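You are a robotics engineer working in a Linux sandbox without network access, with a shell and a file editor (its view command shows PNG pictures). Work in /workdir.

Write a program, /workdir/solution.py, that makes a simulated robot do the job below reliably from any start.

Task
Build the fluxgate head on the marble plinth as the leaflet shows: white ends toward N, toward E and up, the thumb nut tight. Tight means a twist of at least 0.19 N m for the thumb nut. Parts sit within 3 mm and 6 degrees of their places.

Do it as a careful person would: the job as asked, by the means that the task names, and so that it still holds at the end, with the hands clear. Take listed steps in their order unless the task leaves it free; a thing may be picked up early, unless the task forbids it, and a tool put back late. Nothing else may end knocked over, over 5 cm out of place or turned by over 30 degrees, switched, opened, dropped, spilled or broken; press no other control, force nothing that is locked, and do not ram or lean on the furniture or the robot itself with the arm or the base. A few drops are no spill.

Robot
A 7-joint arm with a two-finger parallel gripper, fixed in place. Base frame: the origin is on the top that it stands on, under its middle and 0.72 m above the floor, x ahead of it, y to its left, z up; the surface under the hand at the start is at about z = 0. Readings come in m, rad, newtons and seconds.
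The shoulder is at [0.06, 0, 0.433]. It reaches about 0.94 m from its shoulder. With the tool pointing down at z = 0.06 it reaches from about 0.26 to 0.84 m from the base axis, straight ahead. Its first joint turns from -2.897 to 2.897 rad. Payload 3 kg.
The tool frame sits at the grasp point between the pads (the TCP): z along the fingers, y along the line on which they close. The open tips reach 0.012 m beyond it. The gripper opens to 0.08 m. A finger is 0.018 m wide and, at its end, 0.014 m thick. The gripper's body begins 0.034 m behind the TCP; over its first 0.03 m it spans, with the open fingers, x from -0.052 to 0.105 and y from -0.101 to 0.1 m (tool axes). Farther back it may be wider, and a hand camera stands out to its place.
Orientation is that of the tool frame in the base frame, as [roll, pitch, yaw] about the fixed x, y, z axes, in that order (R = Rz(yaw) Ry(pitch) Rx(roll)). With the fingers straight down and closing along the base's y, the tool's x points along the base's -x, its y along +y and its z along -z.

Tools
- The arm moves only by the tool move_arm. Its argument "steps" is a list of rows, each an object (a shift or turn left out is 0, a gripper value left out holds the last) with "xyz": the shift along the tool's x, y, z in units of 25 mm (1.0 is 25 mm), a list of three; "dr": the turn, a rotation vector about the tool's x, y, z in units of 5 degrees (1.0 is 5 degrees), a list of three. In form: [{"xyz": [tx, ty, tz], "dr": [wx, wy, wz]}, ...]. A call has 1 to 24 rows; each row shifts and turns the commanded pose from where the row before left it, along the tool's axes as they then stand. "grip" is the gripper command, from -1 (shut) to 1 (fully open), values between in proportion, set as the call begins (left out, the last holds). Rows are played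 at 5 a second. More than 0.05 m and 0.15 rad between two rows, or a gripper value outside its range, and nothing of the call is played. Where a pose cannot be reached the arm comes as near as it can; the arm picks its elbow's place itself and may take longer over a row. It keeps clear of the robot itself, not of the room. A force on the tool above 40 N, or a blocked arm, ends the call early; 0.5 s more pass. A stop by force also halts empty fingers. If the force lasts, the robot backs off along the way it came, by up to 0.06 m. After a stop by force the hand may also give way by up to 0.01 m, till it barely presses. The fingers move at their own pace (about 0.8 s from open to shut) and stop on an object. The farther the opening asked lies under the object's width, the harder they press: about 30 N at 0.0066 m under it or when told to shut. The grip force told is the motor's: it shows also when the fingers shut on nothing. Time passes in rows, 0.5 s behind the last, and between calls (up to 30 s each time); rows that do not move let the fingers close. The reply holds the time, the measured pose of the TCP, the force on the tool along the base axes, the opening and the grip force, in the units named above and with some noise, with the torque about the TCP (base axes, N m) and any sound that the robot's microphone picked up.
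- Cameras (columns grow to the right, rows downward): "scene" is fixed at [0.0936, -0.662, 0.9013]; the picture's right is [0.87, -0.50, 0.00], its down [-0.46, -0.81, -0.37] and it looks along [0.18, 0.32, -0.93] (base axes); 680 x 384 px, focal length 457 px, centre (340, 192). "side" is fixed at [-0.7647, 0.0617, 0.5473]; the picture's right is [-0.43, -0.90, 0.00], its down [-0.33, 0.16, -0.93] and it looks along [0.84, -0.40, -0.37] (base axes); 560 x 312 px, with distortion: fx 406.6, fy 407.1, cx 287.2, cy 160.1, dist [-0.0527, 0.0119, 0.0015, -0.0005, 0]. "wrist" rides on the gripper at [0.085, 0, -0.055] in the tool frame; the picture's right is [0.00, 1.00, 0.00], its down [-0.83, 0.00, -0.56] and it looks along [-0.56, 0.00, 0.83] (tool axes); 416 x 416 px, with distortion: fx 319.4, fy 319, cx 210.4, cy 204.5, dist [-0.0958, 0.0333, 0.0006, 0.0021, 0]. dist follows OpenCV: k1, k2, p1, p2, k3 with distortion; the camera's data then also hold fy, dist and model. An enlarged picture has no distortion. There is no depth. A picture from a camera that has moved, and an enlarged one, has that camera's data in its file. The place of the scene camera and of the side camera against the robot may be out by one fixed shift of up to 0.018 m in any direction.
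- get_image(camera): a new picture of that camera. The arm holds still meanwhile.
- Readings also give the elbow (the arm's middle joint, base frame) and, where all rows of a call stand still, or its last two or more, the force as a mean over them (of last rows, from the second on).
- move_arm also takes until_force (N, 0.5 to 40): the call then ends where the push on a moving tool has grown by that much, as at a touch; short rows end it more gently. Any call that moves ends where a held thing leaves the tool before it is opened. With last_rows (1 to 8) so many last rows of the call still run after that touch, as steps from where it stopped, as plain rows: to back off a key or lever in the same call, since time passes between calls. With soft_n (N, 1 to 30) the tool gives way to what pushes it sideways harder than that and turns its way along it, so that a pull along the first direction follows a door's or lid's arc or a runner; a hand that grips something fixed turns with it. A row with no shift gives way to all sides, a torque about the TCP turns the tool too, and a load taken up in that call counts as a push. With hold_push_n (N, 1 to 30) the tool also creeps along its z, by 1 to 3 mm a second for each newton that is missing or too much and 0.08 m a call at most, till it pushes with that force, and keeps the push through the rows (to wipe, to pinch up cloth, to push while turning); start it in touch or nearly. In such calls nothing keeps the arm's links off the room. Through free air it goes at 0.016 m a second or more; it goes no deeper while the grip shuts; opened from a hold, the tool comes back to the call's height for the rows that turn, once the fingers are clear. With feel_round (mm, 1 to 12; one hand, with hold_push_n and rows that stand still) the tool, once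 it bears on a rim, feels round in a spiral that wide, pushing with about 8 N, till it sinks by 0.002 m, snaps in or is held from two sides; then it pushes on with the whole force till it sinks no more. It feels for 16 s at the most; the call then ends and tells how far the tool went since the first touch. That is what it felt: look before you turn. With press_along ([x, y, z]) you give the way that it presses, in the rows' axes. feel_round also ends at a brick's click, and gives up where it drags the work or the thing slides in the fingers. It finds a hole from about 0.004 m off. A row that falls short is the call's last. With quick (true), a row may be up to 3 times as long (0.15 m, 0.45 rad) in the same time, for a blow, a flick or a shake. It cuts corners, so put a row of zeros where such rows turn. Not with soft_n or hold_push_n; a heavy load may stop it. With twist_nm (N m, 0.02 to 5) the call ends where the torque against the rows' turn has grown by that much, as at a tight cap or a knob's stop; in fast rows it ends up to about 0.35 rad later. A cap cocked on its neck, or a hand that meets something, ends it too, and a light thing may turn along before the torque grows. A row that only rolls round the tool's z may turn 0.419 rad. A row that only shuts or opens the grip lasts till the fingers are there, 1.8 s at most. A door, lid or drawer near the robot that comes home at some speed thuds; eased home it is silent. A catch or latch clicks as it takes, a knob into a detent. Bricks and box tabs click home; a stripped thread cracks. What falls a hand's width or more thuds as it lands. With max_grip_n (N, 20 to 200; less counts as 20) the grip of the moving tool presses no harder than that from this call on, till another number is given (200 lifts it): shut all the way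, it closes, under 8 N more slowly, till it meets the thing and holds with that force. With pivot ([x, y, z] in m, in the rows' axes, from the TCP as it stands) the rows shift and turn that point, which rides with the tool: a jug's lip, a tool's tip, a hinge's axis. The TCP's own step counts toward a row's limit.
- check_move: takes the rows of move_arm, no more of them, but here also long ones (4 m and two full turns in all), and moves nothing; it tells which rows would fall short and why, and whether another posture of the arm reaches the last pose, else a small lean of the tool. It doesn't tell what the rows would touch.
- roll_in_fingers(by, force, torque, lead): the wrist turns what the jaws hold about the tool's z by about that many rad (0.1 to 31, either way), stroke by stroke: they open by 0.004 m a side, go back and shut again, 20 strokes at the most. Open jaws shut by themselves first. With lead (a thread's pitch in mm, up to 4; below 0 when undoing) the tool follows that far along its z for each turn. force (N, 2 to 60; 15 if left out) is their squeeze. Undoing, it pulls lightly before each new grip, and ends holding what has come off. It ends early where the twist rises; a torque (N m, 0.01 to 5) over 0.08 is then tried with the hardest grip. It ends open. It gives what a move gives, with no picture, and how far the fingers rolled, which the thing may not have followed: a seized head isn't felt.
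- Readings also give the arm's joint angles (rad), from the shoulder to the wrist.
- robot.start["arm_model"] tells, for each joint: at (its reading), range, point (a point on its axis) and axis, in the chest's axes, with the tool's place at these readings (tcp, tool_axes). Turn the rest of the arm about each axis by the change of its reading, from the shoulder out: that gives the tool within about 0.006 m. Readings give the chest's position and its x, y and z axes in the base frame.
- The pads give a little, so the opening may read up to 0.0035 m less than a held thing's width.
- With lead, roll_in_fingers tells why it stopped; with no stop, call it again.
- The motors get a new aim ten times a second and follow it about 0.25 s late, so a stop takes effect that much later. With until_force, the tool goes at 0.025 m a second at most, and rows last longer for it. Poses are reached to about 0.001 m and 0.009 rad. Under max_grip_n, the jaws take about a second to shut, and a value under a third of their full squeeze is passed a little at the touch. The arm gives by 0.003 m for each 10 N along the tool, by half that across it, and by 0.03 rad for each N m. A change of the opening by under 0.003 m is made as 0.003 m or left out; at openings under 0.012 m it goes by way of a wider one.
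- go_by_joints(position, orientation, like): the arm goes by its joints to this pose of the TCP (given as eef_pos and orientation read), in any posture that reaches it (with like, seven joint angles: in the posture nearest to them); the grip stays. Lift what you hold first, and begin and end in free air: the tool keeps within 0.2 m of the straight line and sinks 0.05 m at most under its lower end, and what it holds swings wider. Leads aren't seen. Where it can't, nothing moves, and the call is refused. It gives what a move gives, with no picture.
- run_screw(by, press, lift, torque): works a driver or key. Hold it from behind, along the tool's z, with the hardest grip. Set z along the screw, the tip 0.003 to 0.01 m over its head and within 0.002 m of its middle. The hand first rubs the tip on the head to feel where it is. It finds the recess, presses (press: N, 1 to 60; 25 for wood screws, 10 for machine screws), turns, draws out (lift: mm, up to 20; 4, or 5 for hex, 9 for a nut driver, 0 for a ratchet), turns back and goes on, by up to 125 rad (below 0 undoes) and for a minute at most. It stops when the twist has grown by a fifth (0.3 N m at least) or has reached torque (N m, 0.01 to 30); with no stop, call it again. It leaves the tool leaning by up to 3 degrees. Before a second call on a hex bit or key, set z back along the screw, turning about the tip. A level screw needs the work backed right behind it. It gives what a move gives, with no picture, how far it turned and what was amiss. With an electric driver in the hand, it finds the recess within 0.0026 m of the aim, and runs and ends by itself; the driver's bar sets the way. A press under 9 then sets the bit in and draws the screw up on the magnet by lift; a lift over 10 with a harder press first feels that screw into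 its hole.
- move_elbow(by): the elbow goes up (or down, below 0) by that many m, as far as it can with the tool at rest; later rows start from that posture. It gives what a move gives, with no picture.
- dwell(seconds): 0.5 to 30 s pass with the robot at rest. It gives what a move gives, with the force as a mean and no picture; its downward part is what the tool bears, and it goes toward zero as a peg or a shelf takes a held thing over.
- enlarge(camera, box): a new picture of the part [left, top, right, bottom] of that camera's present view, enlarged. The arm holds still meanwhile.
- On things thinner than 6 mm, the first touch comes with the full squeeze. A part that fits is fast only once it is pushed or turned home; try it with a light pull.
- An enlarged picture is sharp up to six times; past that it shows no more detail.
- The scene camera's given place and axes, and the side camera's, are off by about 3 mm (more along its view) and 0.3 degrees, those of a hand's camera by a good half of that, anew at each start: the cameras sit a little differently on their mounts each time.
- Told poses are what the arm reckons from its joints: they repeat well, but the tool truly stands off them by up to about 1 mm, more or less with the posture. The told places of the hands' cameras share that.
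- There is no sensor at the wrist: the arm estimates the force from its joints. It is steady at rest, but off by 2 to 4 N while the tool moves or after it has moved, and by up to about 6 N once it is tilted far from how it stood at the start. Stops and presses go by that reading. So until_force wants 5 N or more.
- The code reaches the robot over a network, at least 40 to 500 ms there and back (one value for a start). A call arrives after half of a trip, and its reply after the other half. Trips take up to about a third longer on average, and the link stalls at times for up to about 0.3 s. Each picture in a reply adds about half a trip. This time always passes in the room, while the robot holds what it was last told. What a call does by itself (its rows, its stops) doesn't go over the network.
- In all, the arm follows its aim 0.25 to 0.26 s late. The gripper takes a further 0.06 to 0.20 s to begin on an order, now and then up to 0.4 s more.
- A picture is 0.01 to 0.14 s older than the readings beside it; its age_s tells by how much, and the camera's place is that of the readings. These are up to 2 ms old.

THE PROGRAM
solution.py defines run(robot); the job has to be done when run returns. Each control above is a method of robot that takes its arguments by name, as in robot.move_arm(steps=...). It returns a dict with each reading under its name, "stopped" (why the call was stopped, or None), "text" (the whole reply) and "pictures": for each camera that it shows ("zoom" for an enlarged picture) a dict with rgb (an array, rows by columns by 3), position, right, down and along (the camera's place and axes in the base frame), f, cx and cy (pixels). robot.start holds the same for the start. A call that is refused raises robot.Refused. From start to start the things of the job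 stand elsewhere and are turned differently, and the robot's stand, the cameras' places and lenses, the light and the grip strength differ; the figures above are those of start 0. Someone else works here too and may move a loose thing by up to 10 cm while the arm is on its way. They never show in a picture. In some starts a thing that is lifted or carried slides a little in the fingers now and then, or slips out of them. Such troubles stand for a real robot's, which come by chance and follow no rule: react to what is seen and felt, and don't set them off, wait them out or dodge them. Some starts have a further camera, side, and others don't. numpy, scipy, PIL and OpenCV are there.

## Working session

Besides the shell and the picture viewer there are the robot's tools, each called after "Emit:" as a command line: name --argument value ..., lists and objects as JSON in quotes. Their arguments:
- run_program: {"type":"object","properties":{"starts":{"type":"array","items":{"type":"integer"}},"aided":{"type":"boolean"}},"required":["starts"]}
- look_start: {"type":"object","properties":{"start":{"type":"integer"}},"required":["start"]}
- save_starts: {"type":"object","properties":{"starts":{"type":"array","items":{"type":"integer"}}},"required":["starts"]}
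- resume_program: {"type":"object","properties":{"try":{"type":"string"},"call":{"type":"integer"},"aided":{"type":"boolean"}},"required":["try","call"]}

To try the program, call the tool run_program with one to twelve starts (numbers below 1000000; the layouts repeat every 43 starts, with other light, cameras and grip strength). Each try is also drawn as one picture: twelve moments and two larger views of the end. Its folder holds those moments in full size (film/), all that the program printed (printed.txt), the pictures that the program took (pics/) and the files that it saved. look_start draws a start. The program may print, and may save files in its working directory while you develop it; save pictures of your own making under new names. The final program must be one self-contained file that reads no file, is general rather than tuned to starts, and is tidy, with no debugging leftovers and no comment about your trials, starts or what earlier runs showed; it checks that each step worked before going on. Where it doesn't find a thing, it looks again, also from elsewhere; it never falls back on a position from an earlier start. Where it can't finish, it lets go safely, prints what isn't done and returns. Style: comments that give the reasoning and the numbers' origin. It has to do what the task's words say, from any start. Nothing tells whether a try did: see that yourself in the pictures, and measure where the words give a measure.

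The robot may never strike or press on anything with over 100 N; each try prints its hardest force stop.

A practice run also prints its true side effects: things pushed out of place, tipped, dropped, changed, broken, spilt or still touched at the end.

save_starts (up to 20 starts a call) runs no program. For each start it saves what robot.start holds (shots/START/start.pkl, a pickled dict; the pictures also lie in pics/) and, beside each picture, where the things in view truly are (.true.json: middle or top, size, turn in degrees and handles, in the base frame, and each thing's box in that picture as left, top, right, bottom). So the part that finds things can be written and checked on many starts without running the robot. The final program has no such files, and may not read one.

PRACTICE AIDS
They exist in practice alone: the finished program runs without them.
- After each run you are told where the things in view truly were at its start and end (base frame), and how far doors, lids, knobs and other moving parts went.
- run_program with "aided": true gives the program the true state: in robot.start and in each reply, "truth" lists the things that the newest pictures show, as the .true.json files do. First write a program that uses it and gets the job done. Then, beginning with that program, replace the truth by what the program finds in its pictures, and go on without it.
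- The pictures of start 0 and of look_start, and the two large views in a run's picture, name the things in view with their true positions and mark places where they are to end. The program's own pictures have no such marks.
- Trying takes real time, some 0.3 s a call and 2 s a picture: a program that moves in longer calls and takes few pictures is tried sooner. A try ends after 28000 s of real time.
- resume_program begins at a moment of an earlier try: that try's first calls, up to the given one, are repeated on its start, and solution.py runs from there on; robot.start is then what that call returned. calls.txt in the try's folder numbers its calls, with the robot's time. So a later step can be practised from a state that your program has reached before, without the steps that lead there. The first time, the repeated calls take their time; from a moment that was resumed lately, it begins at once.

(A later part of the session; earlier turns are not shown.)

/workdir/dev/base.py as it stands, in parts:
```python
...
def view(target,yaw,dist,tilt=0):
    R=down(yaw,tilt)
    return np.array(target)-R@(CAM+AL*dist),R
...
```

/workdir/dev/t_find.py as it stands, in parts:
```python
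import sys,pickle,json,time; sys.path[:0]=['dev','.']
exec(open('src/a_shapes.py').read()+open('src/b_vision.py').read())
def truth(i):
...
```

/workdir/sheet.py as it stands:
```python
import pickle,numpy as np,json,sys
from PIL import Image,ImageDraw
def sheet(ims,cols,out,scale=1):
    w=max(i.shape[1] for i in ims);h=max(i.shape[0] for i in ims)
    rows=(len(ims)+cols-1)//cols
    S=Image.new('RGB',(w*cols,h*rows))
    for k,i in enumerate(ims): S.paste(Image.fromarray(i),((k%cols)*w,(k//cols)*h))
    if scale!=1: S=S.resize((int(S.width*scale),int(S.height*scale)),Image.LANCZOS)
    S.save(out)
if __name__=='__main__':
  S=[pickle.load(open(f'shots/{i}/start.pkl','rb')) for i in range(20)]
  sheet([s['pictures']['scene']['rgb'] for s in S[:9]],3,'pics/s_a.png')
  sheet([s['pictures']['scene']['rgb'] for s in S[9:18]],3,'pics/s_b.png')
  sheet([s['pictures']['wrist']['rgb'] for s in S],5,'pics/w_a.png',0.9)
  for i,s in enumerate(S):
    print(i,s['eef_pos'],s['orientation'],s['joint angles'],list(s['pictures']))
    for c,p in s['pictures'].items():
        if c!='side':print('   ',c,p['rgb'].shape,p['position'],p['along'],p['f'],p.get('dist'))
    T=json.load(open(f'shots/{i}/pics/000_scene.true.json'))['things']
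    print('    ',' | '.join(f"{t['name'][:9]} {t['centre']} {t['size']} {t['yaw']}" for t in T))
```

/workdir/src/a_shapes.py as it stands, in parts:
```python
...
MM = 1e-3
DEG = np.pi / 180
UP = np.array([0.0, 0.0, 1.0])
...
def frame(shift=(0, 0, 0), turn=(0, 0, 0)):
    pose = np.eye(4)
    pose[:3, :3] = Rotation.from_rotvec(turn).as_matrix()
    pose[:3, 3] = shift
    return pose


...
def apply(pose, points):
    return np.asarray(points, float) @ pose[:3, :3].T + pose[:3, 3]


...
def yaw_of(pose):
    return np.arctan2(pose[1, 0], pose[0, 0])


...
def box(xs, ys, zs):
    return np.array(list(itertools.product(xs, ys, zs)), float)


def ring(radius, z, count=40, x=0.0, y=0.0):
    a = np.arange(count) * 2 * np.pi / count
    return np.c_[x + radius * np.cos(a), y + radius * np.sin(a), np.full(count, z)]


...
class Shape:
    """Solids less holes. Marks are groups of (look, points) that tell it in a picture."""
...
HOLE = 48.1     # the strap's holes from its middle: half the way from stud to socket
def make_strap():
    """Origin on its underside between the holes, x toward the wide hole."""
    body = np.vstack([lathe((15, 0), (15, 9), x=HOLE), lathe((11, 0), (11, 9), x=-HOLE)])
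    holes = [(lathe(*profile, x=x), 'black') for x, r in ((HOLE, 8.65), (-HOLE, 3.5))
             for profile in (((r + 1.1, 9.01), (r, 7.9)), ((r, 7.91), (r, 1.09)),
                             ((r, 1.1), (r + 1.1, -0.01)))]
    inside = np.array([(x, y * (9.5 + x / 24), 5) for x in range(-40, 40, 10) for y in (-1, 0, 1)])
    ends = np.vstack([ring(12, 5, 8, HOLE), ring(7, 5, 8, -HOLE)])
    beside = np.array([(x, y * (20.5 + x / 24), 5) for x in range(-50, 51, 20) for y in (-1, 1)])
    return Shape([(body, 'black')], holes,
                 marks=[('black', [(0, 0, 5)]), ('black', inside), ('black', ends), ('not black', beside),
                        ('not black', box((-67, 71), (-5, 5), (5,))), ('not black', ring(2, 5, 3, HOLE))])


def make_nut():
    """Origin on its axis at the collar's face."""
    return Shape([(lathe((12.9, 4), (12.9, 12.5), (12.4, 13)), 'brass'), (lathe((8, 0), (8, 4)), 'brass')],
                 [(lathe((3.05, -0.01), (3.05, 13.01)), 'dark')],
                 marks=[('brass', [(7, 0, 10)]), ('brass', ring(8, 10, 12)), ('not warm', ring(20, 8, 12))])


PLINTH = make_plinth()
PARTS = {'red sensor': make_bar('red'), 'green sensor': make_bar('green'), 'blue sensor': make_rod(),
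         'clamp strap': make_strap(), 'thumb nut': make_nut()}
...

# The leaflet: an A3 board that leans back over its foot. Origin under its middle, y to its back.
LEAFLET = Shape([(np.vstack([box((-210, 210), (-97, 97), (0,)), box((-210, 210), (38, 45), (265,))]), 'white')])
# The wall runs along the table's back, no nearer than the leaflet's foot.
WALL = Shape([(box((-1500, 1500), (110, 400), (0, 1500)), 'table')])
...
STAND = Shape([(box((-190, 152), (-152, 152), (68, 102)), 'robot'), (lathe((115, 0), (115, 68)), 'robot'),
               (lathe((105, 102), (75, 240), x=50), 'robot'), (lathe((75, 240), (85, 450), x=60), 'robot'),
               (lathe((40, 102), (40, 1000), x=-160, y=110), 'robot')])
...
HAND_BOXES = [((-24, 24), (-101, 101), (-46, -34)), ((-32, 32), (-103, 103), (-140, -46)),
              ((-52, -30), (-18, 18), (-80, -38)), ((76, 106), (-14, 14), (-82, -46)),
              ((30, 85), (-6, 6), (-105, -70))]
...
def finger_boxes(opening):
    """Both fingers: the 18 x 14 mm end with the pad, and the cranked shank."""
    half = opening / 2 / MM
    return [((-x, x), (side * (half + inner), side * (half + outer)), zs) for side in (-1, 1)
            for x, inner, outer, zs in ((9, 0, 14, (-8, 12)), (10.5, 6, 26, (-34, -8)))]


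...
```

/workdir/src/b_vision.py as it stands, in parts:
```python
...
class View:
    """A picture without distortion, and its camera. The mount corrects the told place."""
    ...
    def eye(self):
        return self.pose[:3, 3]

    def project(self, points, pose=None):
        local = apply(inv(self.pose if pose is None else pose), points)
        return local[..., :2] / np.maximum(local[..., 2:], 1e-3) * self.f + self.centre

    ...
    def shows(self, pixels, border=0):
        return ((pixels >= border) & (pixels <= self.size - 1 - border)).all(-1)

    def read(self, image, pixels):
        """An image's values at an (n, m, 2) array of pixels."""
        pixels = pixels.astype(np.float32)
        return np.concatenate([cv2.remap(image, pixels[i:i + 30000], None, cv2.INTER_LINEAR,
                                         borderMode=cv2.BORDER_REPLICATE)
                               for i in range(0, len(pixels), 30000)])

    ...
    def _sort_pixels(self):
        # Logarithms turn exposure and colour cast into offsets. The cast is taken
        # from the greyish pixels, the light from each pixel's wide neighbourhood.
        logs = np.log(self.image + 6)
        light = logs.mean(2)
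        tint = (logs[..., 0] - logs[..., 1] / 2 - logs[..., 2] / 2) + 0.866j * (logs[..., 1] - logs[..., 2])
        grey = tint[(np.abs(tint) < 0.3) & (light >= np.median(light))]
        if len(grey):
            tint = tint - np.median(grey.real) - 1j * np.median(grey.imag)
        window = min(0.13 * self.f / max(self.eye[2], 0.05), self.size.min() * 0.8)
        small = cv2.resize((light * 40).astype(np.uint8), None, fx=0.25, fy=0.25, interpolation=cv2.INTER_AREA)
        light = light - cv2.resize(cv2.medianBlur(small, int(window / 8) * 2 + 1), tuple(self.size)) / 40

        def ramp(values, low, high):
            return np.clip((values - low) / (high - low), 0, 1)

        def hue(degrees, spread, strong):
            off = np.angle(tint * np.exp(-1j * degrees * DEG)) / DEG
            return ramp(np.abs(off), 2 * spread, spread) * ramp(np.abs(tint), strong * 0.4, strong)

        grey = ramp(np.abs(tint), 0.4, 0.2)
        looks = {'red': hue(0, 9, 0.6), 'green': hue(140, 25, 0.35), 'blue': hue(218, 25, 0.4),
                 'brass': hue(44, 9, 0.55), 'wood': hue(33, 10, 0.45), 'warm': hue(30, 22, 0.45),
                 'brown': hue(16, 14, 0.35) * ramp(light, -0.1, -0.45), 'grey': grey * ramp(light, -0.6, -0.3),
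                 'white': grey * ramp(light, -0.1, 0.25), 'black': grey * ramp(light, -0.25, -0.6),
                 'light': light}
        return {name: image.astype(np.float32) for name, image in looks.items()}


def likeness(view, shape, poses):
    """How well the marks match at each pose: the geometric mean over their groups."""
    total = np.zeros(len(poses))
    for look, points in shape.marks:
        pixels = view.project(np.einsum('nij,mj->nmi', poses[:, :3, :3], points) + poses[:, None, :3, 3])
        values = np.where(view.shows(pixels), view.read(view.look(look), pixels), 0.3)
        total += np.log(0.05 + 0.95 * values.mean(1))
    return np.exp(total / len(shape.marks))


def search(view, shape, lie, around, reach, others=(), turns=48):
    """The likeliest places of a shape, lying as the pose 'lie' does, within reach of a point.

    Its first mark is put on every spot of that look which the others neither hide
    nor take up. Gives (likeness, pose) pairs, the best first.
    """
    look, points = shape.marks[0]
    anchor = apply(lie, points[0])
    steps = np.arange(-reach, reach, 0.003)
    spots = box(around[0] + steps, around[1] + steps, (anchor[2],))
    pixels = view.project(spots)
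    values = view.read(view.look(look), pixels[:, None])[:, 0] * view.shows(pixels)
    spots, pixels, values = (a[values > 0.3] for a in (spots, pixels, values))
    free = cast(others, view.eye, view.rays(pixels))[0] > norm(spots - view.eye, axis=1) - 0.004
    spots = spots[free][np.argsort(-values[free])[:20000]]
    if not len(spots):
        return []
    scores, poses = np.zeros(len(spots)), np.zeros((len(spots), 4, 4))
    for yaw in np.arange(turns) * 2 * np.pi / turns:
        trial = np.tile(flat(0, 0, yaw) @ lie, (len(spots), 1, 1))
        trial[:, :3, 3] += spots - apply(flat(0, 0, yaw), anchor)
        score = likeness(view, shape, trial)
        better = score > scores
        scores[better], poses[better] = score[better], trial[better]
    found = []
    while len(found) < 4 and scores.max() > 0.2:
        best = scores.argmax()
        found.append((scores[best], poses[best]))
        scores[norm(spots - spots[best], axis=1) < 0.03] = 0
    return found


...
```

View /workdir/pics/s_a.png

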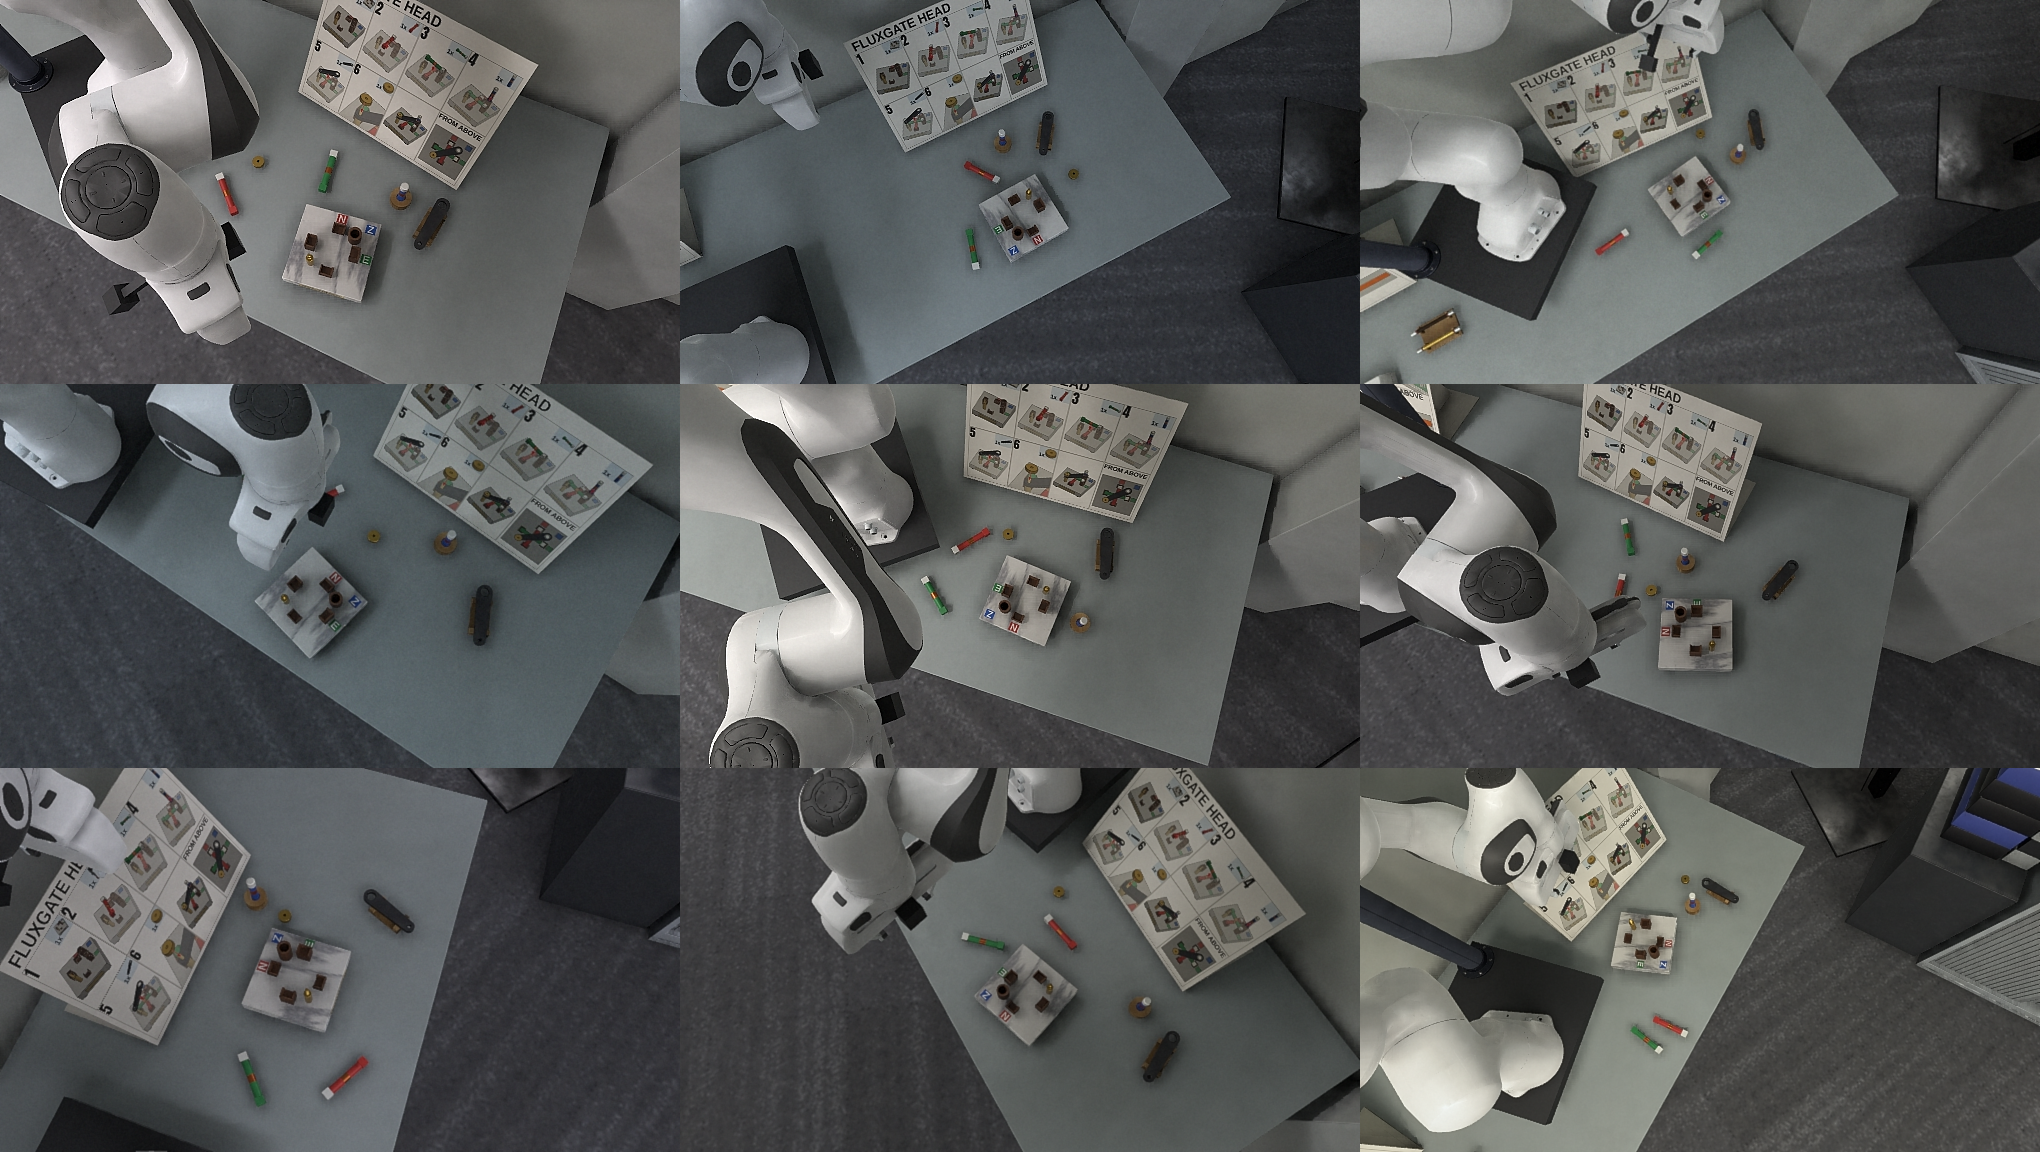

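View /workdir/pics/s_b.png

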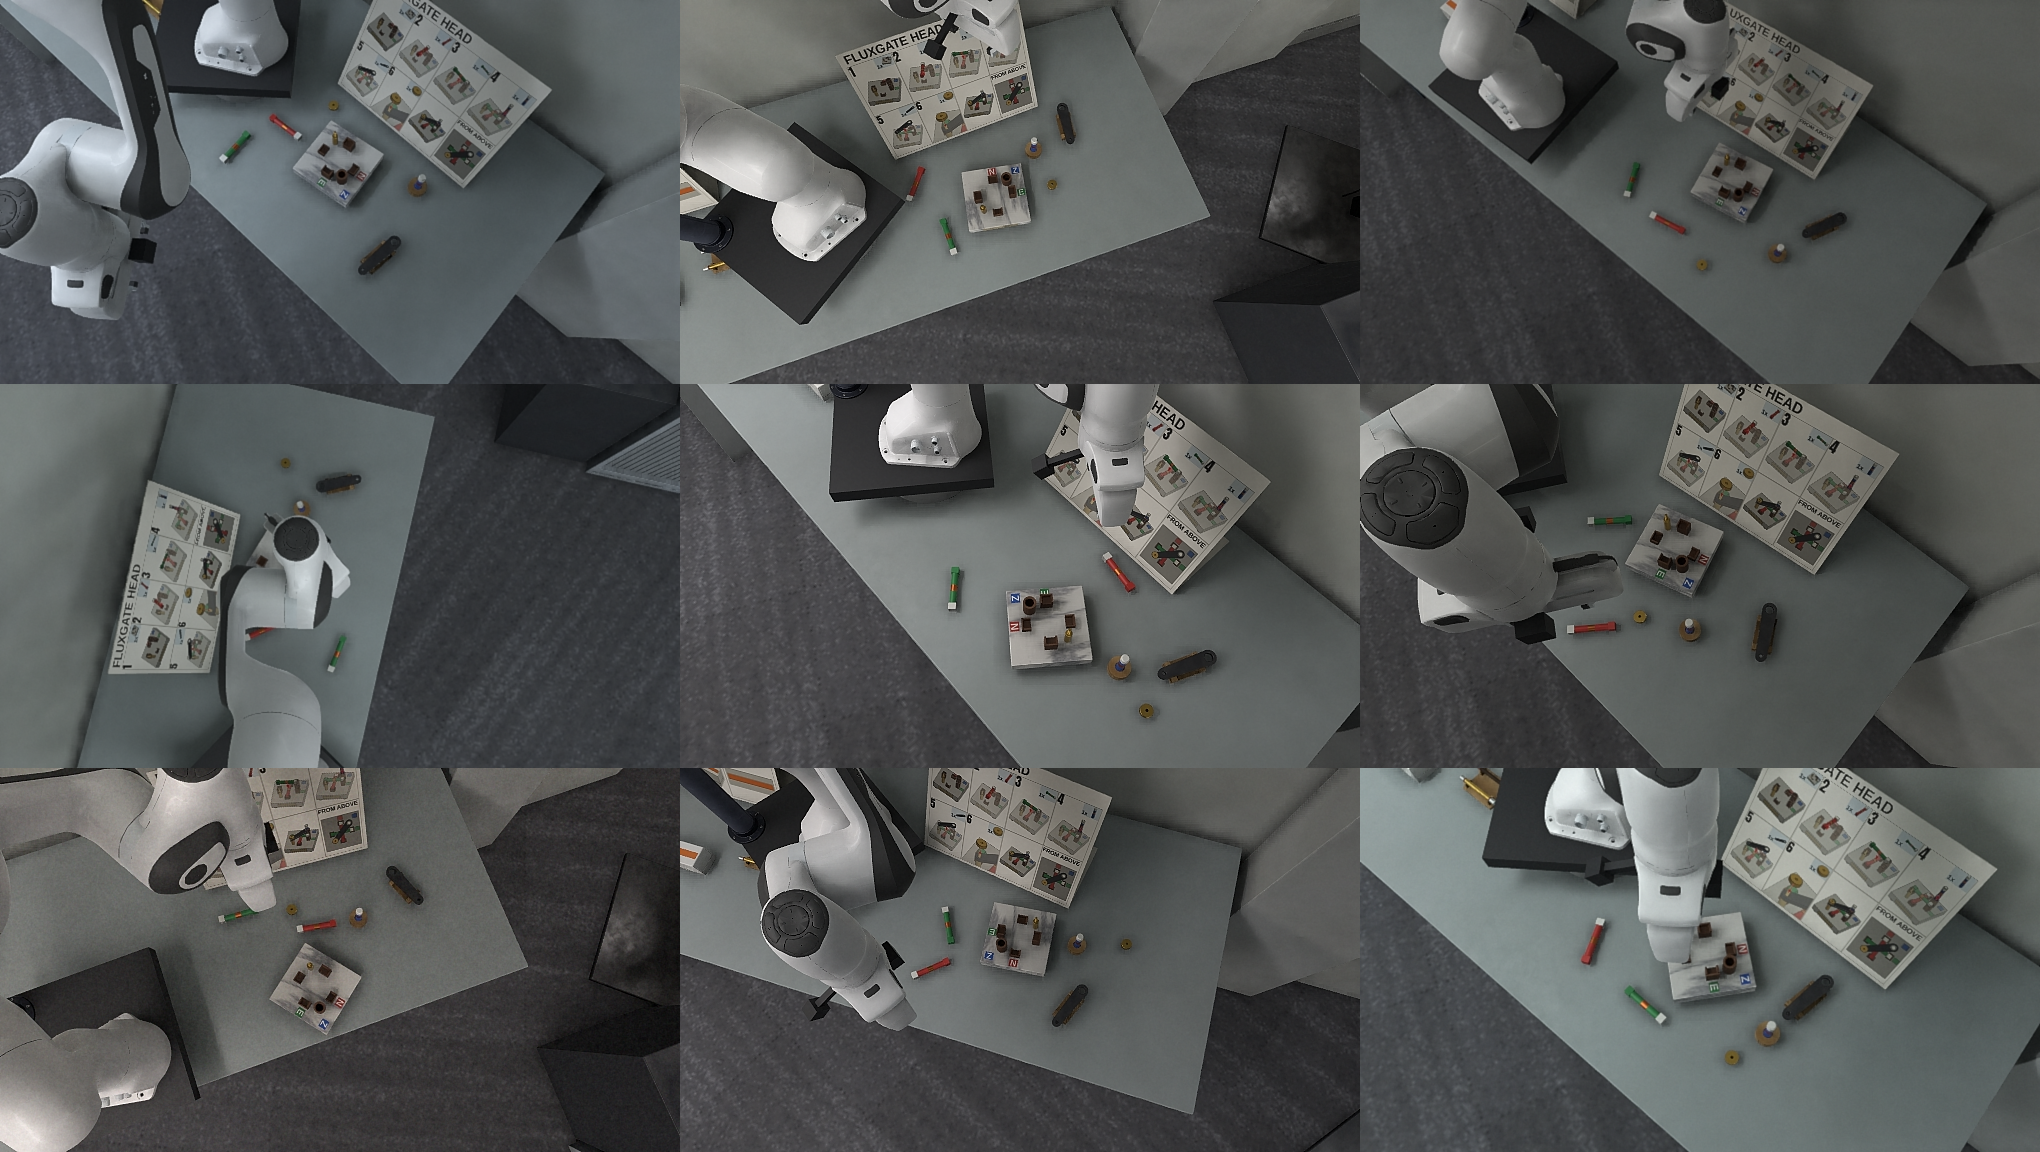

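```bash
cd /workdir && cat > dev/t_leaf.py <<'EOF'
exec(open('dev/t_find.py').read().split("if __name__")[0])
import sheet
ims=[];L=[]
for i in range(20):
    s=pickle.load(open(f'shots/{i}/start.pkl','rb')); v=View(s['pictures']['scene']); T=truth(i)
    az=lambda p: np.degrees(np.arctan2(p[1,3],p[0,3]-.06))
    print(i,'leaflet' in T,' '.join(f'{k[:3]} {az(p):.0f}/{norm(p[:2,3]-(.06,0)):.2f}' for k,p in T.items()), np.round(s['joint angles'],1))
    if 'leaflet' not in T: continue
    F=search(v,PLINTH,np.eye(4),T['marble plinth'][:3,3],0.05,[],120)
    sh=F[0][1][:3,3]-T['marble plinth'][:3,3] if F else np.zeros(3)
    u,w=np.meshgrid(np.arange(-229,230,2.),np.arange(309,-20,-2.))
    P=np.stack([u,-96.5+w*136.5/298,w*265/298],-1)*MM
    px=v.project(apply(frame(sh)@T['leaflet'],P))
    im=v.read(v.image,px); im[~v.shows(px)]=np.nan
    L.append(im/np.nanpercentile(im,85)*200); ims.append(np.nan_to_num(im).astype(np.uint8))
med=np.nanmedian(L,0); np.save('dev/leaf_med.npy',med)
sheet.sheet([np.nan_to_num(med).clip(0,255).astype(np.uint8)]+ims[:11],4,'pics/v.png')
EOF
python dev/t_leaf.py
```

```text
0 False mar -73/0.48 red -87/0.23 gre -53/0.37 blo -53/0.53 cla -56/0.61 thu -63/0.23 [-1.6 -0.1 -0.   2.5 -0.   0.7 -1.7]
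1 True mar 7/0.59 red 22/0.59 gre 7/0.45 blo 24/0.68 cla 19/0.77 thu 9/0.76 lea 38/0.75 [ 0.9 -0.   0.   2.4  0.   0.7  0.9]
2 True mar -66/0.39 red -97/0.21 gre -83/0.45 blo -54/0.54 cla -49/0.61 thu -43/0.46 lea -20/0.34 sen -54/0.54 str -49/0.61 [ 0.2 -0.4 -0.9  2.5 -0.3  0.9 -0.4]
3 False mar -6/0.53 red 19/0.46 gre 21/0.30 blo 14/0.73 cla 5/0.84 thu 12/0.59 sen 14/0.73 [ 0.1 -0.1 -0.1  2.4 -0.   0.8  0. ]
4 False mar -53/0.37 red -39/0.20 gre -81/0.22 blo -50/0.50 cla -31/0.51 thu -30/0.28 [-1.7 -0.3 -0.   2.6 -0.   0.8 -1.7]
5 False mar 53/0.63 red 63/0.44 gre 81/0.48 blo 70/0.60 cla 64/0.82 thu 63/0.52 [0.6 0.  0.  2.3 0.  0.8 0.7]
6 True mar -6/0.41 red -34/0.33 gre -8/0.22 blo 10/0.55 cla -15/0.62 thu 3/0.53 lea 30/0.49 sen 10/0.55 [ 0.5 -0.2  0.   2.5  0.   0.8  0.6]
7 False mar -52/0.47 red -41/0.32 gre -69/0.37 blo -24/0.53 cla -25/0.64 thu -40/0.22 [-1.3 -0.1 -0.   2.4 -0.   0.8 -1.3]
8 True mar 68/0.38 red 29/0.32 gre 25/0.25 blo 65/0.55 cla 62/0.64 thu 72/0.61 lea 98/0.54 sen 65/0.55 str 62/0.64 [ 1.  -0.2  0.7  2.8  0.2  0.5  1.5]
9 False mar -53/0.35 red -68/0.19 gre -102/0.24 blo -39/0.51 cla -58/0.58 thu -30/0.22 [-1.8  0.3 -0.   2.2  0.   0.7 -1.8]
10 True mar -52/0.38 red -35/0.17 gre -72/0.27 blo -37/0.50 cla -33/0.61 thu -49/0.53 lea -6/0.39 sen -37/0.50 str -33/0.61 [ 0.1 -0.3 -0.5  2.6 -0.2  0.8 -0.2]
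11 True mar 16/0.53 red -5/0.44 gre 0/0.29 blo 5/0.71 cla 14/0.78 thu -7/0.58 lea 39/0.59 sen 5/0.71 [ 0.4 -0.1  0.1  2.6  0.   0.7  0.4]
12 True mar 52/0.51 red 62/0.37 gre 29/0.31 blo 45/0.67 cla 37/0.75 thu 48/0.80 sen 45/0.67 str 37/0.75 lea 77/0.56 [0.7 0.1 0.  2.3 0.  0.8 0.7]
13 True mar -70/0.47 red -45/0.47 gre -93/0.33 blo -62/0.61 cla -53/0.69 thu -62/0.71 lea -23/0.42 sen -62/0.61 str -53/0.69 [-0.9 -0.2  0.   2.7  0.   0.7 -0.9]
14 False mar 56/0.49 red 27/0.45 gre 60/0.33 blo 41/0.60 cla 48/0.73 thu 38/0.50 sen 41/0.60 [ 0.4 -0.   0.   2.3  0.   0.8  0.4]
15 True mar 1/0.40 red 19/0.48 gre 41/0.38 blo 14/0.57 cla 14/0.71 thu 28/0.46 lea 43/0.61 sen 14/0.57 str 14/0.71 [ 0.5 -0.2  0.   2.6  0.   0.7  0.5]
16 False mar -74/0.47 red -102/0.38 gre -87/0.31 blo -67/0.59 cla -80/0.66 thu -62/0.70 [-1.9 -0.1 -0.   2.5  0.   0.7 -1.9]
17 True mar -56/0.33 red -100/0.25 gre -79/0.38 blo -54/0.51 cla -42/0.51 thu -63/0.52 sen -54/0.51 str -42/0.51 lea -14/0.43 [-1.1 -0.5  0.   2.8  0.   0.9 -1.1]
18 False mar 8/0.48 red 22/0.33 gre 31/0.47 blo 21/0.63 cla 19/0.73 thu 29/0.23 sen 21/0.63 [-0.  -0.4 -0.   2.8 -0.   0.8 -0. ]
19 True mar -41/0.40 red -71/0.50 gre -70/0.42 blo -41/0.56 cla -38/0.65 thu -48/0.64 lea -5/0.34 sen -41/0.56 str -38/0.65 [-0.7 -0.4 -0.   2.8 -0.   0.8 -0.7]
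```

View /workdir/pics/v.png

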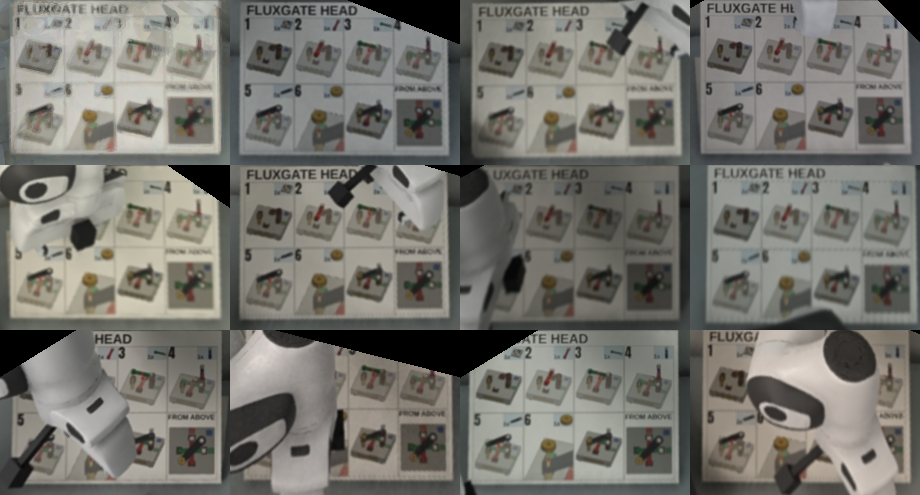

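```bash
cd /workdir && python - <<'EOF'
import re
s=open('src/a_shapes.py').read()
old=s[s.index("# The leaflet: an A3 board"):s.index("# The wall runs along")]
new='''
def make_leaflet():
    """An A3 board that leans back over its foot. Origin under its middle, y to its back."""
    def face(across, upward):
        return box(across, (0,), (0,) * len(upward)) + np.outer(
            np.tile(upward, len(across)), (0, 0.458, 0.889)) + (0, -96.5, 0)
    # Two rows of four pictures on pale paper; the last one is a dark square.
    marks = [('dim', face((147,), (62,))), ('dim', face((117, 177), (32, 62, 92))),
             ('not dim', face(np.arange(-180, 181, 60), (8, 138))), ('dim', face(np.arange(-180, 181, 60), (-15,))),
             ('not dim', face((-202,), (30, 60, 90, 170))), ('not dim', face((200,), (30, 60, 90, 170, 200)))]
    for upward in (66, 196):
        marks.append(('dim', face((-163, -143, -60, -40, 37, 57, 137, 157), (upward - 8, upward + 8))))
        marks.append(('not dim', face((-103, -3, 98), (upward - 35, upward, upward + 25))))
    return Shape([(np.vstack([box((-210, 210), (-97, 97), (0,)), box((-210, 210), (38, 45), (265,))]), 'white')],
                 marks=marks)


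LEAFLET = make_leaflet()
'''
s=s.replace(old,new)
old=s[s.index("    inside = np.array([(x, y * (9.5"):s.index("def make_nut")]
new='''    inside = np.array([(x, y * (9 + x / 24), 7) for x in range(-40, 40, 10) for y in (-1, 0, 1)])
    beside = [np.array([(x, y * (18.5 + x / 24), 7) for x in range(-50, 51, 20)]) for y in (-1, 1)]
    return Shape([(body, 'black')], holes,
                 marks=[('black', [(0, 0, 7)]), ('black', inside), ('black', ring(11.5, 7, 8, HOLE)),
                        ('black', ring(7, 7, 8, -HOLE)), ('not black', beside[0]), ('not black', beside[1]),
                        ('not black', box((-66,), (-5, 5), (7,))), ('not black', box((70,), (-5, 5), (7,)))])


'''
s=s.replace(old,new)
open('src/a_shapes.py','w').write(s)
s=open('src/b_vision.py').read()
s=s.replace("""                 'light': light}""","""                 'dim': ramp(light, 0.08, -0.12)}""")
s=s.replace("def search(view, shape, lie, around, reach, others=(), turns=48):","def search(view, shape, lie, around, reach, others=(), turns=48, step=0.003):")
s=s.replace("np.arange(-reach, reach, 0.003)","np.arange(-reach, reach, step)")
open('src/b_vision.py','w').write(s)
EOF
cat > dev/t_leaf2.py <<'EOF'
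exec(open('dev/t_find.py').read().split("if __name__")[0])
import sheet
ims=[]
for i in range(20):
    s=pickle.load(open(f'shots/{i}/start.pkl','rb')); v=View(s['pictures']['scene']); T=truth(i); t0=time.time()
    c=T['marble plinth'][:3,3]
    F=search(v,LEAFLET,np.eye(4),c,0.5,[(STAND,np.eye(4))],120,0.008)
    line=f'{i:2d} '+' '.join(f'{f[0]:.2f}' for f in F)
    if 'leaflet' in T: line+=f" err {(F[0][1]-T['leaflet'])[:2,3].round(3)} {((yaw_of(F[0][1])-yaw_of(T['leaflet']))/DEG+180)%360-180:.0f}"
    line+=f' plinth local {apply(inv(F[0][1]),c)[:2].round(2)} {time.time()-t0:.1f}s'
    oth=[(STAND,np.eye(4)),(LEAFLET,F[0][1]),(PLINTH,T['marble plinth'])]
    G=search(v,PARTS['clamp strap'],frame(.014*UP),c,0.45,oth,60)
    line+=' | strap '+' '.join(f"{f[0]:.2f}({norm((f[1]-T['clamp strap'])[:2,3])*1e3:.0f},{((yaw_of(f[1])-yaw_of(T['clamp strap']))/DEG+180)%360-180:.0f})" for f in G[:3])
    print(line)
EOF
python dev/t_leaf2.py
```

```text
 0 0.91 0.81 0.80 0.78 plinth local [ 0.06 -0.35] 11.0s | strap 0.97(15,-3) 0.86(593,57) 0.85(584,15)
 1 0.94 0.82 0.81 0.80 err [-0.01  -0.004] 0 plinth local [-0.02 -0.39] 14.6s | strap 0.98(19,-2) 0.58(15,16) 0.57(48,16)
 2 0.92 0.84 0.81 0.79 err [-0.005  0.005] -1 plinth local [ 0.06 -0.28] 13.2s | strap 0.98(10,1) 0.73(486,-47) 0.68(497,103)
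 3 0.95 0.83 0.81 0.80 plinth local [-0.12 -0.42] 12.1s | strap 0.98(9,0) 0.81(403,-48) 0.78(561,-66)
 4 0.96 0.81 0.77 0.77 plinth local [-0.   -0.35] 11.2s | strap 0.94(15,2) 0.84(173,-22) 0.80(503,56)
 5 0.92 0.88 0.82 0.81 plinth local [ 0.26 -0.34] 12.4s | strap 0.96(14,-3) 0.83(341,111) 0.82(573,69)
 6 0.96 0.80 0.79 0.78 err [ 0.007 -0.01 ] 1 plinth local [-0.03 -0.28] 11.6s | strap 1.00(18,-1) 0.59(692,101) 0.58(14,-13)
 7 0.95 0.84 0.83 0.78 plinth local [ 0.03 -0.41] 12.6s | strap 0.97(14,2) 0.82(207,176) 0.80(635,116)
 8 0.91 0.79 0.77 0.77 err [-0.008  0.011] 1 plinth local [-0.1  -0.28] 13.9s | strap 0.99(8,-1) 0.78(627,-31) 0.72(698,5)
 9 0.94 0.84 0.82 0.81 plinth local [-0.06 -0.28] 12.6s | strap 0.94(14,-2) 0.86(170,10) 0.80(539,-50)
10 0.90 0.80 0.77 0.76 err [0.004 0.02 ] -0 plinth local [ 0.01 -0.32] 12.6s | strap 0.99(15,2) 0.58(225,-10) 0.58(38,-10)
11 0.94 0.82 0.82 0.81 err [ 0.013 -0.015] 2 plinth local [ 0.02 -0.22] 15.0s | strap 0.98(17,0) 0.83(161,30) 0.82(697,-138)
12 0.92 0.85 0.81 0.81 err [0.011 0.006] -1 plinth local [ 0.07 -0.22] 14.3s | strap 0.96(15,-2) 0.83(368,46) 0.81(262,82)
13 0.82 0.80 0.76 0.76 err [ 0.011 -0.009] 1 plinth local [ 0.08 -0.35] 10.7s | strap 0.98(11,-1) 0.77(258,-7) 0.77(190,-115)
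14 0.94 0.84 0.80 0.79 plinth local [-0.06 -0.21] 11.8s | strap 0.92(21,-3) 0.89(418,111) 0.86(170,-15)
15 0.80 0.77 0.76 0.75 err [-0.002 -0.015] 2 plinth local [-0.02 -0.39] 12.0s | strap 0.96(13,3) 0.85(538,87) 0.77(575,-147)
16 0.94 0.81 0.79 0.77 plinth local [ 0.12 -0.24] 12.6s | strap 0.97(13,0) 0.80(420,60) 0.80(521,-6)
17 0.94 0.82 0.78 0.78 err [0.001 0.01 ] 2 plinth local [-0.09 -0.28] 11.0s | strap 0.96(14,-1) 0.78(315,-145) 0.75(144,59)
18 0.93 0.78 0.78 0.78 plinth local [ 0.19 -0.36] 13.4s | strap 0.97(13,1) 0.86(635,-173) 0.81(194,19)
19 0.78 0.77 0.77 0.77 err [-0.095 -0.049] 161 plinth local [-0.17  0.09] 12.7s | strap 0.98(17,2) 0.83(394,-154) 0.79(449,-52)
```

```bash
cd /workdir && python - <<'EOF'
s=open('src/a_shapes.py').read()
s=s.replace("'not dim'","'pale'")
open('src/a_shapes.py','w').write(s)
s=open('src/b_vision.py').read()
s=s.replace("""'dim': ramp(light, 0.08, -0.12)}""","""'pale': grey * ramp(light, 0, 0.1), 'dim': ramp(light, 0, -0.12)}""")
old=s[s.index("    total = np.zeros(len(poses))\n"):s.index("def search")]
new='''    total, alive = np.zeros(len(poses)), np.arange(len(poses))
    for look, points in shape.marks:
        pixels = view.project(points @ poses[alive, :3, :3].swapaxes(1, 2) + poses[alive, None, :3, 3])
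        values = np.where(view.shows(pixels), view.read(view.look(look), pixels), 0.3)
        total[alive] += np.log(0.05 + 0.95 * values.mean(1)) / len(shape.marks)
        alive = alive[total[alive] > np.log(FAINT)]
        if not len(alive):
            break
    return np.exp(total)


'''
s=s.replace(old,new).replace("def likeness","FAINT = 0.45     # a likeness under this is no sighting\n\n\ndef likeness").replace("scores.max() > 0.2","scores.max() > FAINT")
open('src/b_vision.py','w').write(s)
EOF
sed -i 's/    line=f.{i:2d} /    if not F: print(i,"none"); continue\n&/' dev/t_leaf2.py; python dev/t_leaf2.py | cut -c1-110
```

```text
 0 0.84 0.70 0.69 0.67 plinth local [ 0.06 -0.35] 2.1s | strap 0.97(15,-3) 0.86(593,57) 0.85(584,15)
 1 0.87 0.76 0.75 0.74 err [-0.01  -0.004] 0 plinth local [-0.02 -0.39] 1.8s | strap 0.98(19,-2) 0.58(15,16) 0
 2 0.85 0.75 0.74 0.73 err [-0.005  0.005] -1 plinth local [ 0.06 -0.28] 2.0s | strap 0.98(10,1) 0.73(486,-47)
 3 0.89 0.72 0.70 0.70 plinth local [-0.13 -0.42] 1.8s | strap 0.98(9,0) 0.81(403,-48) 0.78(561,-66)
 4 0.92 0.71 0.69 0.69 plinth local [-0.   -0.35] 1.8s | strap 0.94(15,2) 0.84(173,-22) 0.80(503,56)
 5 0.85 0.72 0.70 0.70 plinth local [ 0.26 -0.34] 2.2s | strap 0.96(14,-3) 0.83(341,111) 0.82(573,69)
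 6 0.92 0.75 0.73 0.70 err [ 0.007 -0.01 ] 1 plinth local [-0.03 -0.28] 1.6s | strap 1.00(18,-1) 0.59(692,101)
 7 0.90 0.78 0.75 0.73 plinth local [ 0.03 -0.41] 1.8s | strap 0.97(14,2) 0.82(207,176) 0.80(635,116)
 8 0.85 0.68 0.67 0.66 err [-0.008  0.011] 1 plinth local [-0.1  -0.28] 2.1s | strap 0.99(8,-1) 0.78(627,-31) 
 9 0.88 0.75 0.71 0.71 plinth local [-0.06 -0.28] 2.2s | strap 0.94(14,-2) 0.86(170,10) 0.80(539,-50)
10 0.85 0.71 0.68 0.67 err [0.004 0.02 ] -0 plinth local [ 0.01 -0.32] 1.8s | strap 0.99(15,2) 0.58(225,-10) 0
11 0.89 0.79 0.75 0.73 err [ 0.013 -0.015] 2 plinth local [ 0.02 -0.22] 2.2s | strap 0.98(17,0) 0.83(161,30) 0
12 0.85 0.77 0.74 0.73 err [0.011 0.006] -1 plinth local [ 0.07 -0.22] 1.9s | strap 0.96(15,-2) 0.83(368,46) 0
13 0.75 0.67 0.66 0.65 err [ 0.011 -0.001] 1 plinth local [ 0.08 -0.35] 1.6s | strap 0.98(11,-1) 0.77(258,-7) 
14 0.88 0.73 0.71 0.69 plinth local [-0.06 -0.21] 2.3s | strap 0.92(21,-3) 0.89(418,111) 0.86(170,-15)
15 0.72 0.71 0.66 0.64 err [-0.088 -0.078] 179 plinth local [-0.08  0.32] 1.6s | strap 0.96(13,3) 0.78(508,45)
16 0.88 0.71 0.71 0.71 plinth local [ 0.12 -0.24] 2.0s | strap 0.97(13,0) 0.80(420,60) 0.80(521,-6)
17 0.89 0.73 0.71 0.71 err [0.001 0.01 ] 2 plinth local [-0.09 -0.28] 1.7s | strap 0.96(14,-1) 0.78(315,-145) 
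18 0.89 0.67 0.66 0.66 plinth local [ 0.19 -0.36] 1.9s | strap 0.97(13,1) 0.86(635,-173) 0.81(194,19)
19 0.73 0.73 0.73 0.70 err [-0.129 -0.048] 146 plinth local [-0.2   0.01] 1.8s | strap 0.98(17,2) 0.83(394,-15
```

```bash
cd /workdir && cat runs/006_start4/calls.txt | cut -c1-150 | head -40; ls runs/006_start4/pics | grep png | tr '\n' ' '; cat dev/meas3.py
```

```text
1 3.1 s move_arm
2 9.5 s move_arm
3 10.5 s dwell
4 10.6 s enlarge
5 13.7 s move_arm
6 14.8 s dwell
7 14.8 s enlarge
8 16.8 s move_arm
9 17.9 s dwell
10 17.9 s enlarge
11 19.9 s move_arm
12 20.9 s dwell
13 21.0 s enlarge
14 23.1 s move_arm
15 24.1 s dwell
16 24.1 s get_image
17 24.2 s enlarge
18 24.3 s enlarge
19 24.4 s enlarge
20 26.6 s move_arm
21 27.6 s dwell
22 27.7 s get_image
23 27.7 s enlarge
24 27.8 s enlarge
25 27.9 s enlarge
26 29.3 s move_arm
27 30.3 s dwell
28 30.4 s get_image
29 30.4 s enlarge
30 30.5 s enlarge
31 30.6 s enlarge
32 32.0 s move_arm
33 32.7 s move_arm
34 33.8 s dwell
35 33.8 s enlarge
36 33.9 s enlarge
37 35.3 s move_arm
38 36.3 s dwell
39 36.4 s enlarge
40 36.4 s enlarge
000_scene.png 000_side.png 000_wrist.png 005_zoom.png 009_zoom.png 012_zoom.png 016_zoom.png 019_wrist.png 020_zoom.png 021_zoom.png 022_zoom.png 026_wrist.png 027_zoom.png 028_zoom.png 029_zoom.png 032_wrist.png 033_zoom.png 034_zoom.png 035_zoom.png 040_zoom.png 041_zoom.png 044_zoom.png 045_zoom.png 049_zoom.png 050_zoom.png import sys,pickle,json; sys.path[:0]=['dev','.']
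from meas import *
import vis0
d,T,C=pickle.load(open('dev/pl.pkl','rb'))
L=pickle.load(open('runs/006_start4/views.pkl','rb'))
mk=lambda S,H,lazy:([Solid(V,p,lazy) for V,p in S],[Solid(V,p,lazy) for V,p in H])
X=lambda V:V[:,[2,0,1]]+[0,0,8]
def sens(d,lazy):
    h=d['h']
    return mk([(box(d['a'],d['b'],-h,h,8-h,8+h),'white'),(box(-d['b'],-d['a'],-h,h,8-h,8+h),'green'),(X(lathe(0,0,(d['r'],d['c']),(d['r'],d['a']))),'green'),(X(lathe(0,0,(d['r'],-d['c']),(d['r'],-d['a']))),'green'),(X(lathe(0,0,(d['rc'],d['c']),(d['rc'],-d['c']))),'copper')],[],lazy)
v=[];g=[]
for i in (4,5):
    for z in L[i][4]: v.append(View(z));g.append(i-4)
D=dict(h=8,a=34,b=48,r=7.1,c=7,rc=7)
o=fitdims(sens,D,v,frame((.093,-.215,0),(0,0,np.radians(101))),list(D),[(3,0),(2,0),(1.5,0),(1,1),(.6,1)],g,cal=C,calfree=False,zfree=False)
ims=[]
for i in (2,10,13,17):
    s=pickle.load(open(f'shots/{i}/start.pkl','rb')); V=View(s['pictures']['scene']); im=cv2.resize(V.rgb,None,fx=1.4,fy=1.4)
    def poly(P,c): cv2.polylines(im,[np.round(V.project(np.array(P))*1.4).astype(np.int32)],True,c,1)
    for t in json.load(open(f'shots/{i}/pics/000_scene.true.json'))['things']:
        F=frame([*t['centre'][:2],0],[0,0,np.radians(t['yaw'])])
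        if t['name']=='leaflet': poly(apply(F,np.array([(-.21,-.0965,0),(.21,-.0965,0),(.21,.04,.265),(-.21,.04,.265)])),(255,0,0))
        if t['name']=='marble plinth': poly(apply(F,np.array([(-.078,-.078,.04),(.078,-.078,.04),(.078,.078,.04),(-.078,.078,.04)])),(255,0,0))
    poly([(-.17,-.15,.1),(.17,-.15,.1),(.17,.15,.1),(-.17,.15,.1)],(0,255,0))
    ims.append(im)
sheet.sheet(ims,2,'pics/v.png',0.9)
```

```bash
cd /workdir && cat > dev/t_hand.py <<'EOF'
exec(open('dev/t_find.py').read().split("if __name__")[0])
import sheet
L=pickle.load(open('runs/006_start4/views.pkl','rb'))
ims=[]
for e in L[:4]:
    pic=e[3] if e[3] is not None else e[4][0]
    v=View(pic); T=np.eye(4); T[:3,:3]=Rotation.from_euler('xyz',e[2]).as_matrix(); T[:3,3]=e[1]
    im=pic['rgb'].copy()
    for sp in HAND_BOXES+finger_boxes(0.08):
        c=v.project(apply(T,box(*sp)*MM))
        for a in range(8):
            for b in (1,2,4):
                if not a&b: cv2.line(im,tuple(c[a].round().astype(int)),tuple(c[a|b].round().astype(int)),(255,0,0),1)
    ims.append(im); print(e[0],e[1],e[2],im.shape)
sheet.sheet(ims,2,'pics/v.png',1.2)
EOF
python dev/t_hand.py
```

```text
hand [0.1495, -0.3598, 0.1996] [-3.138, -0.003, -0.438] (312, 560, 3)
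hand [0.1492, -0.3602, 0.2] [-3.14, 0.0, 1.136] (312, 560, 3)
hand [0.1503, -0.3598, 0.2] [3.142, 0.005, 1.92] (312, 560, 3)
hand [0.1495, -0.3601, 0.1997] [3.141, 0.002, 2.705] (312, 560, 3)
```

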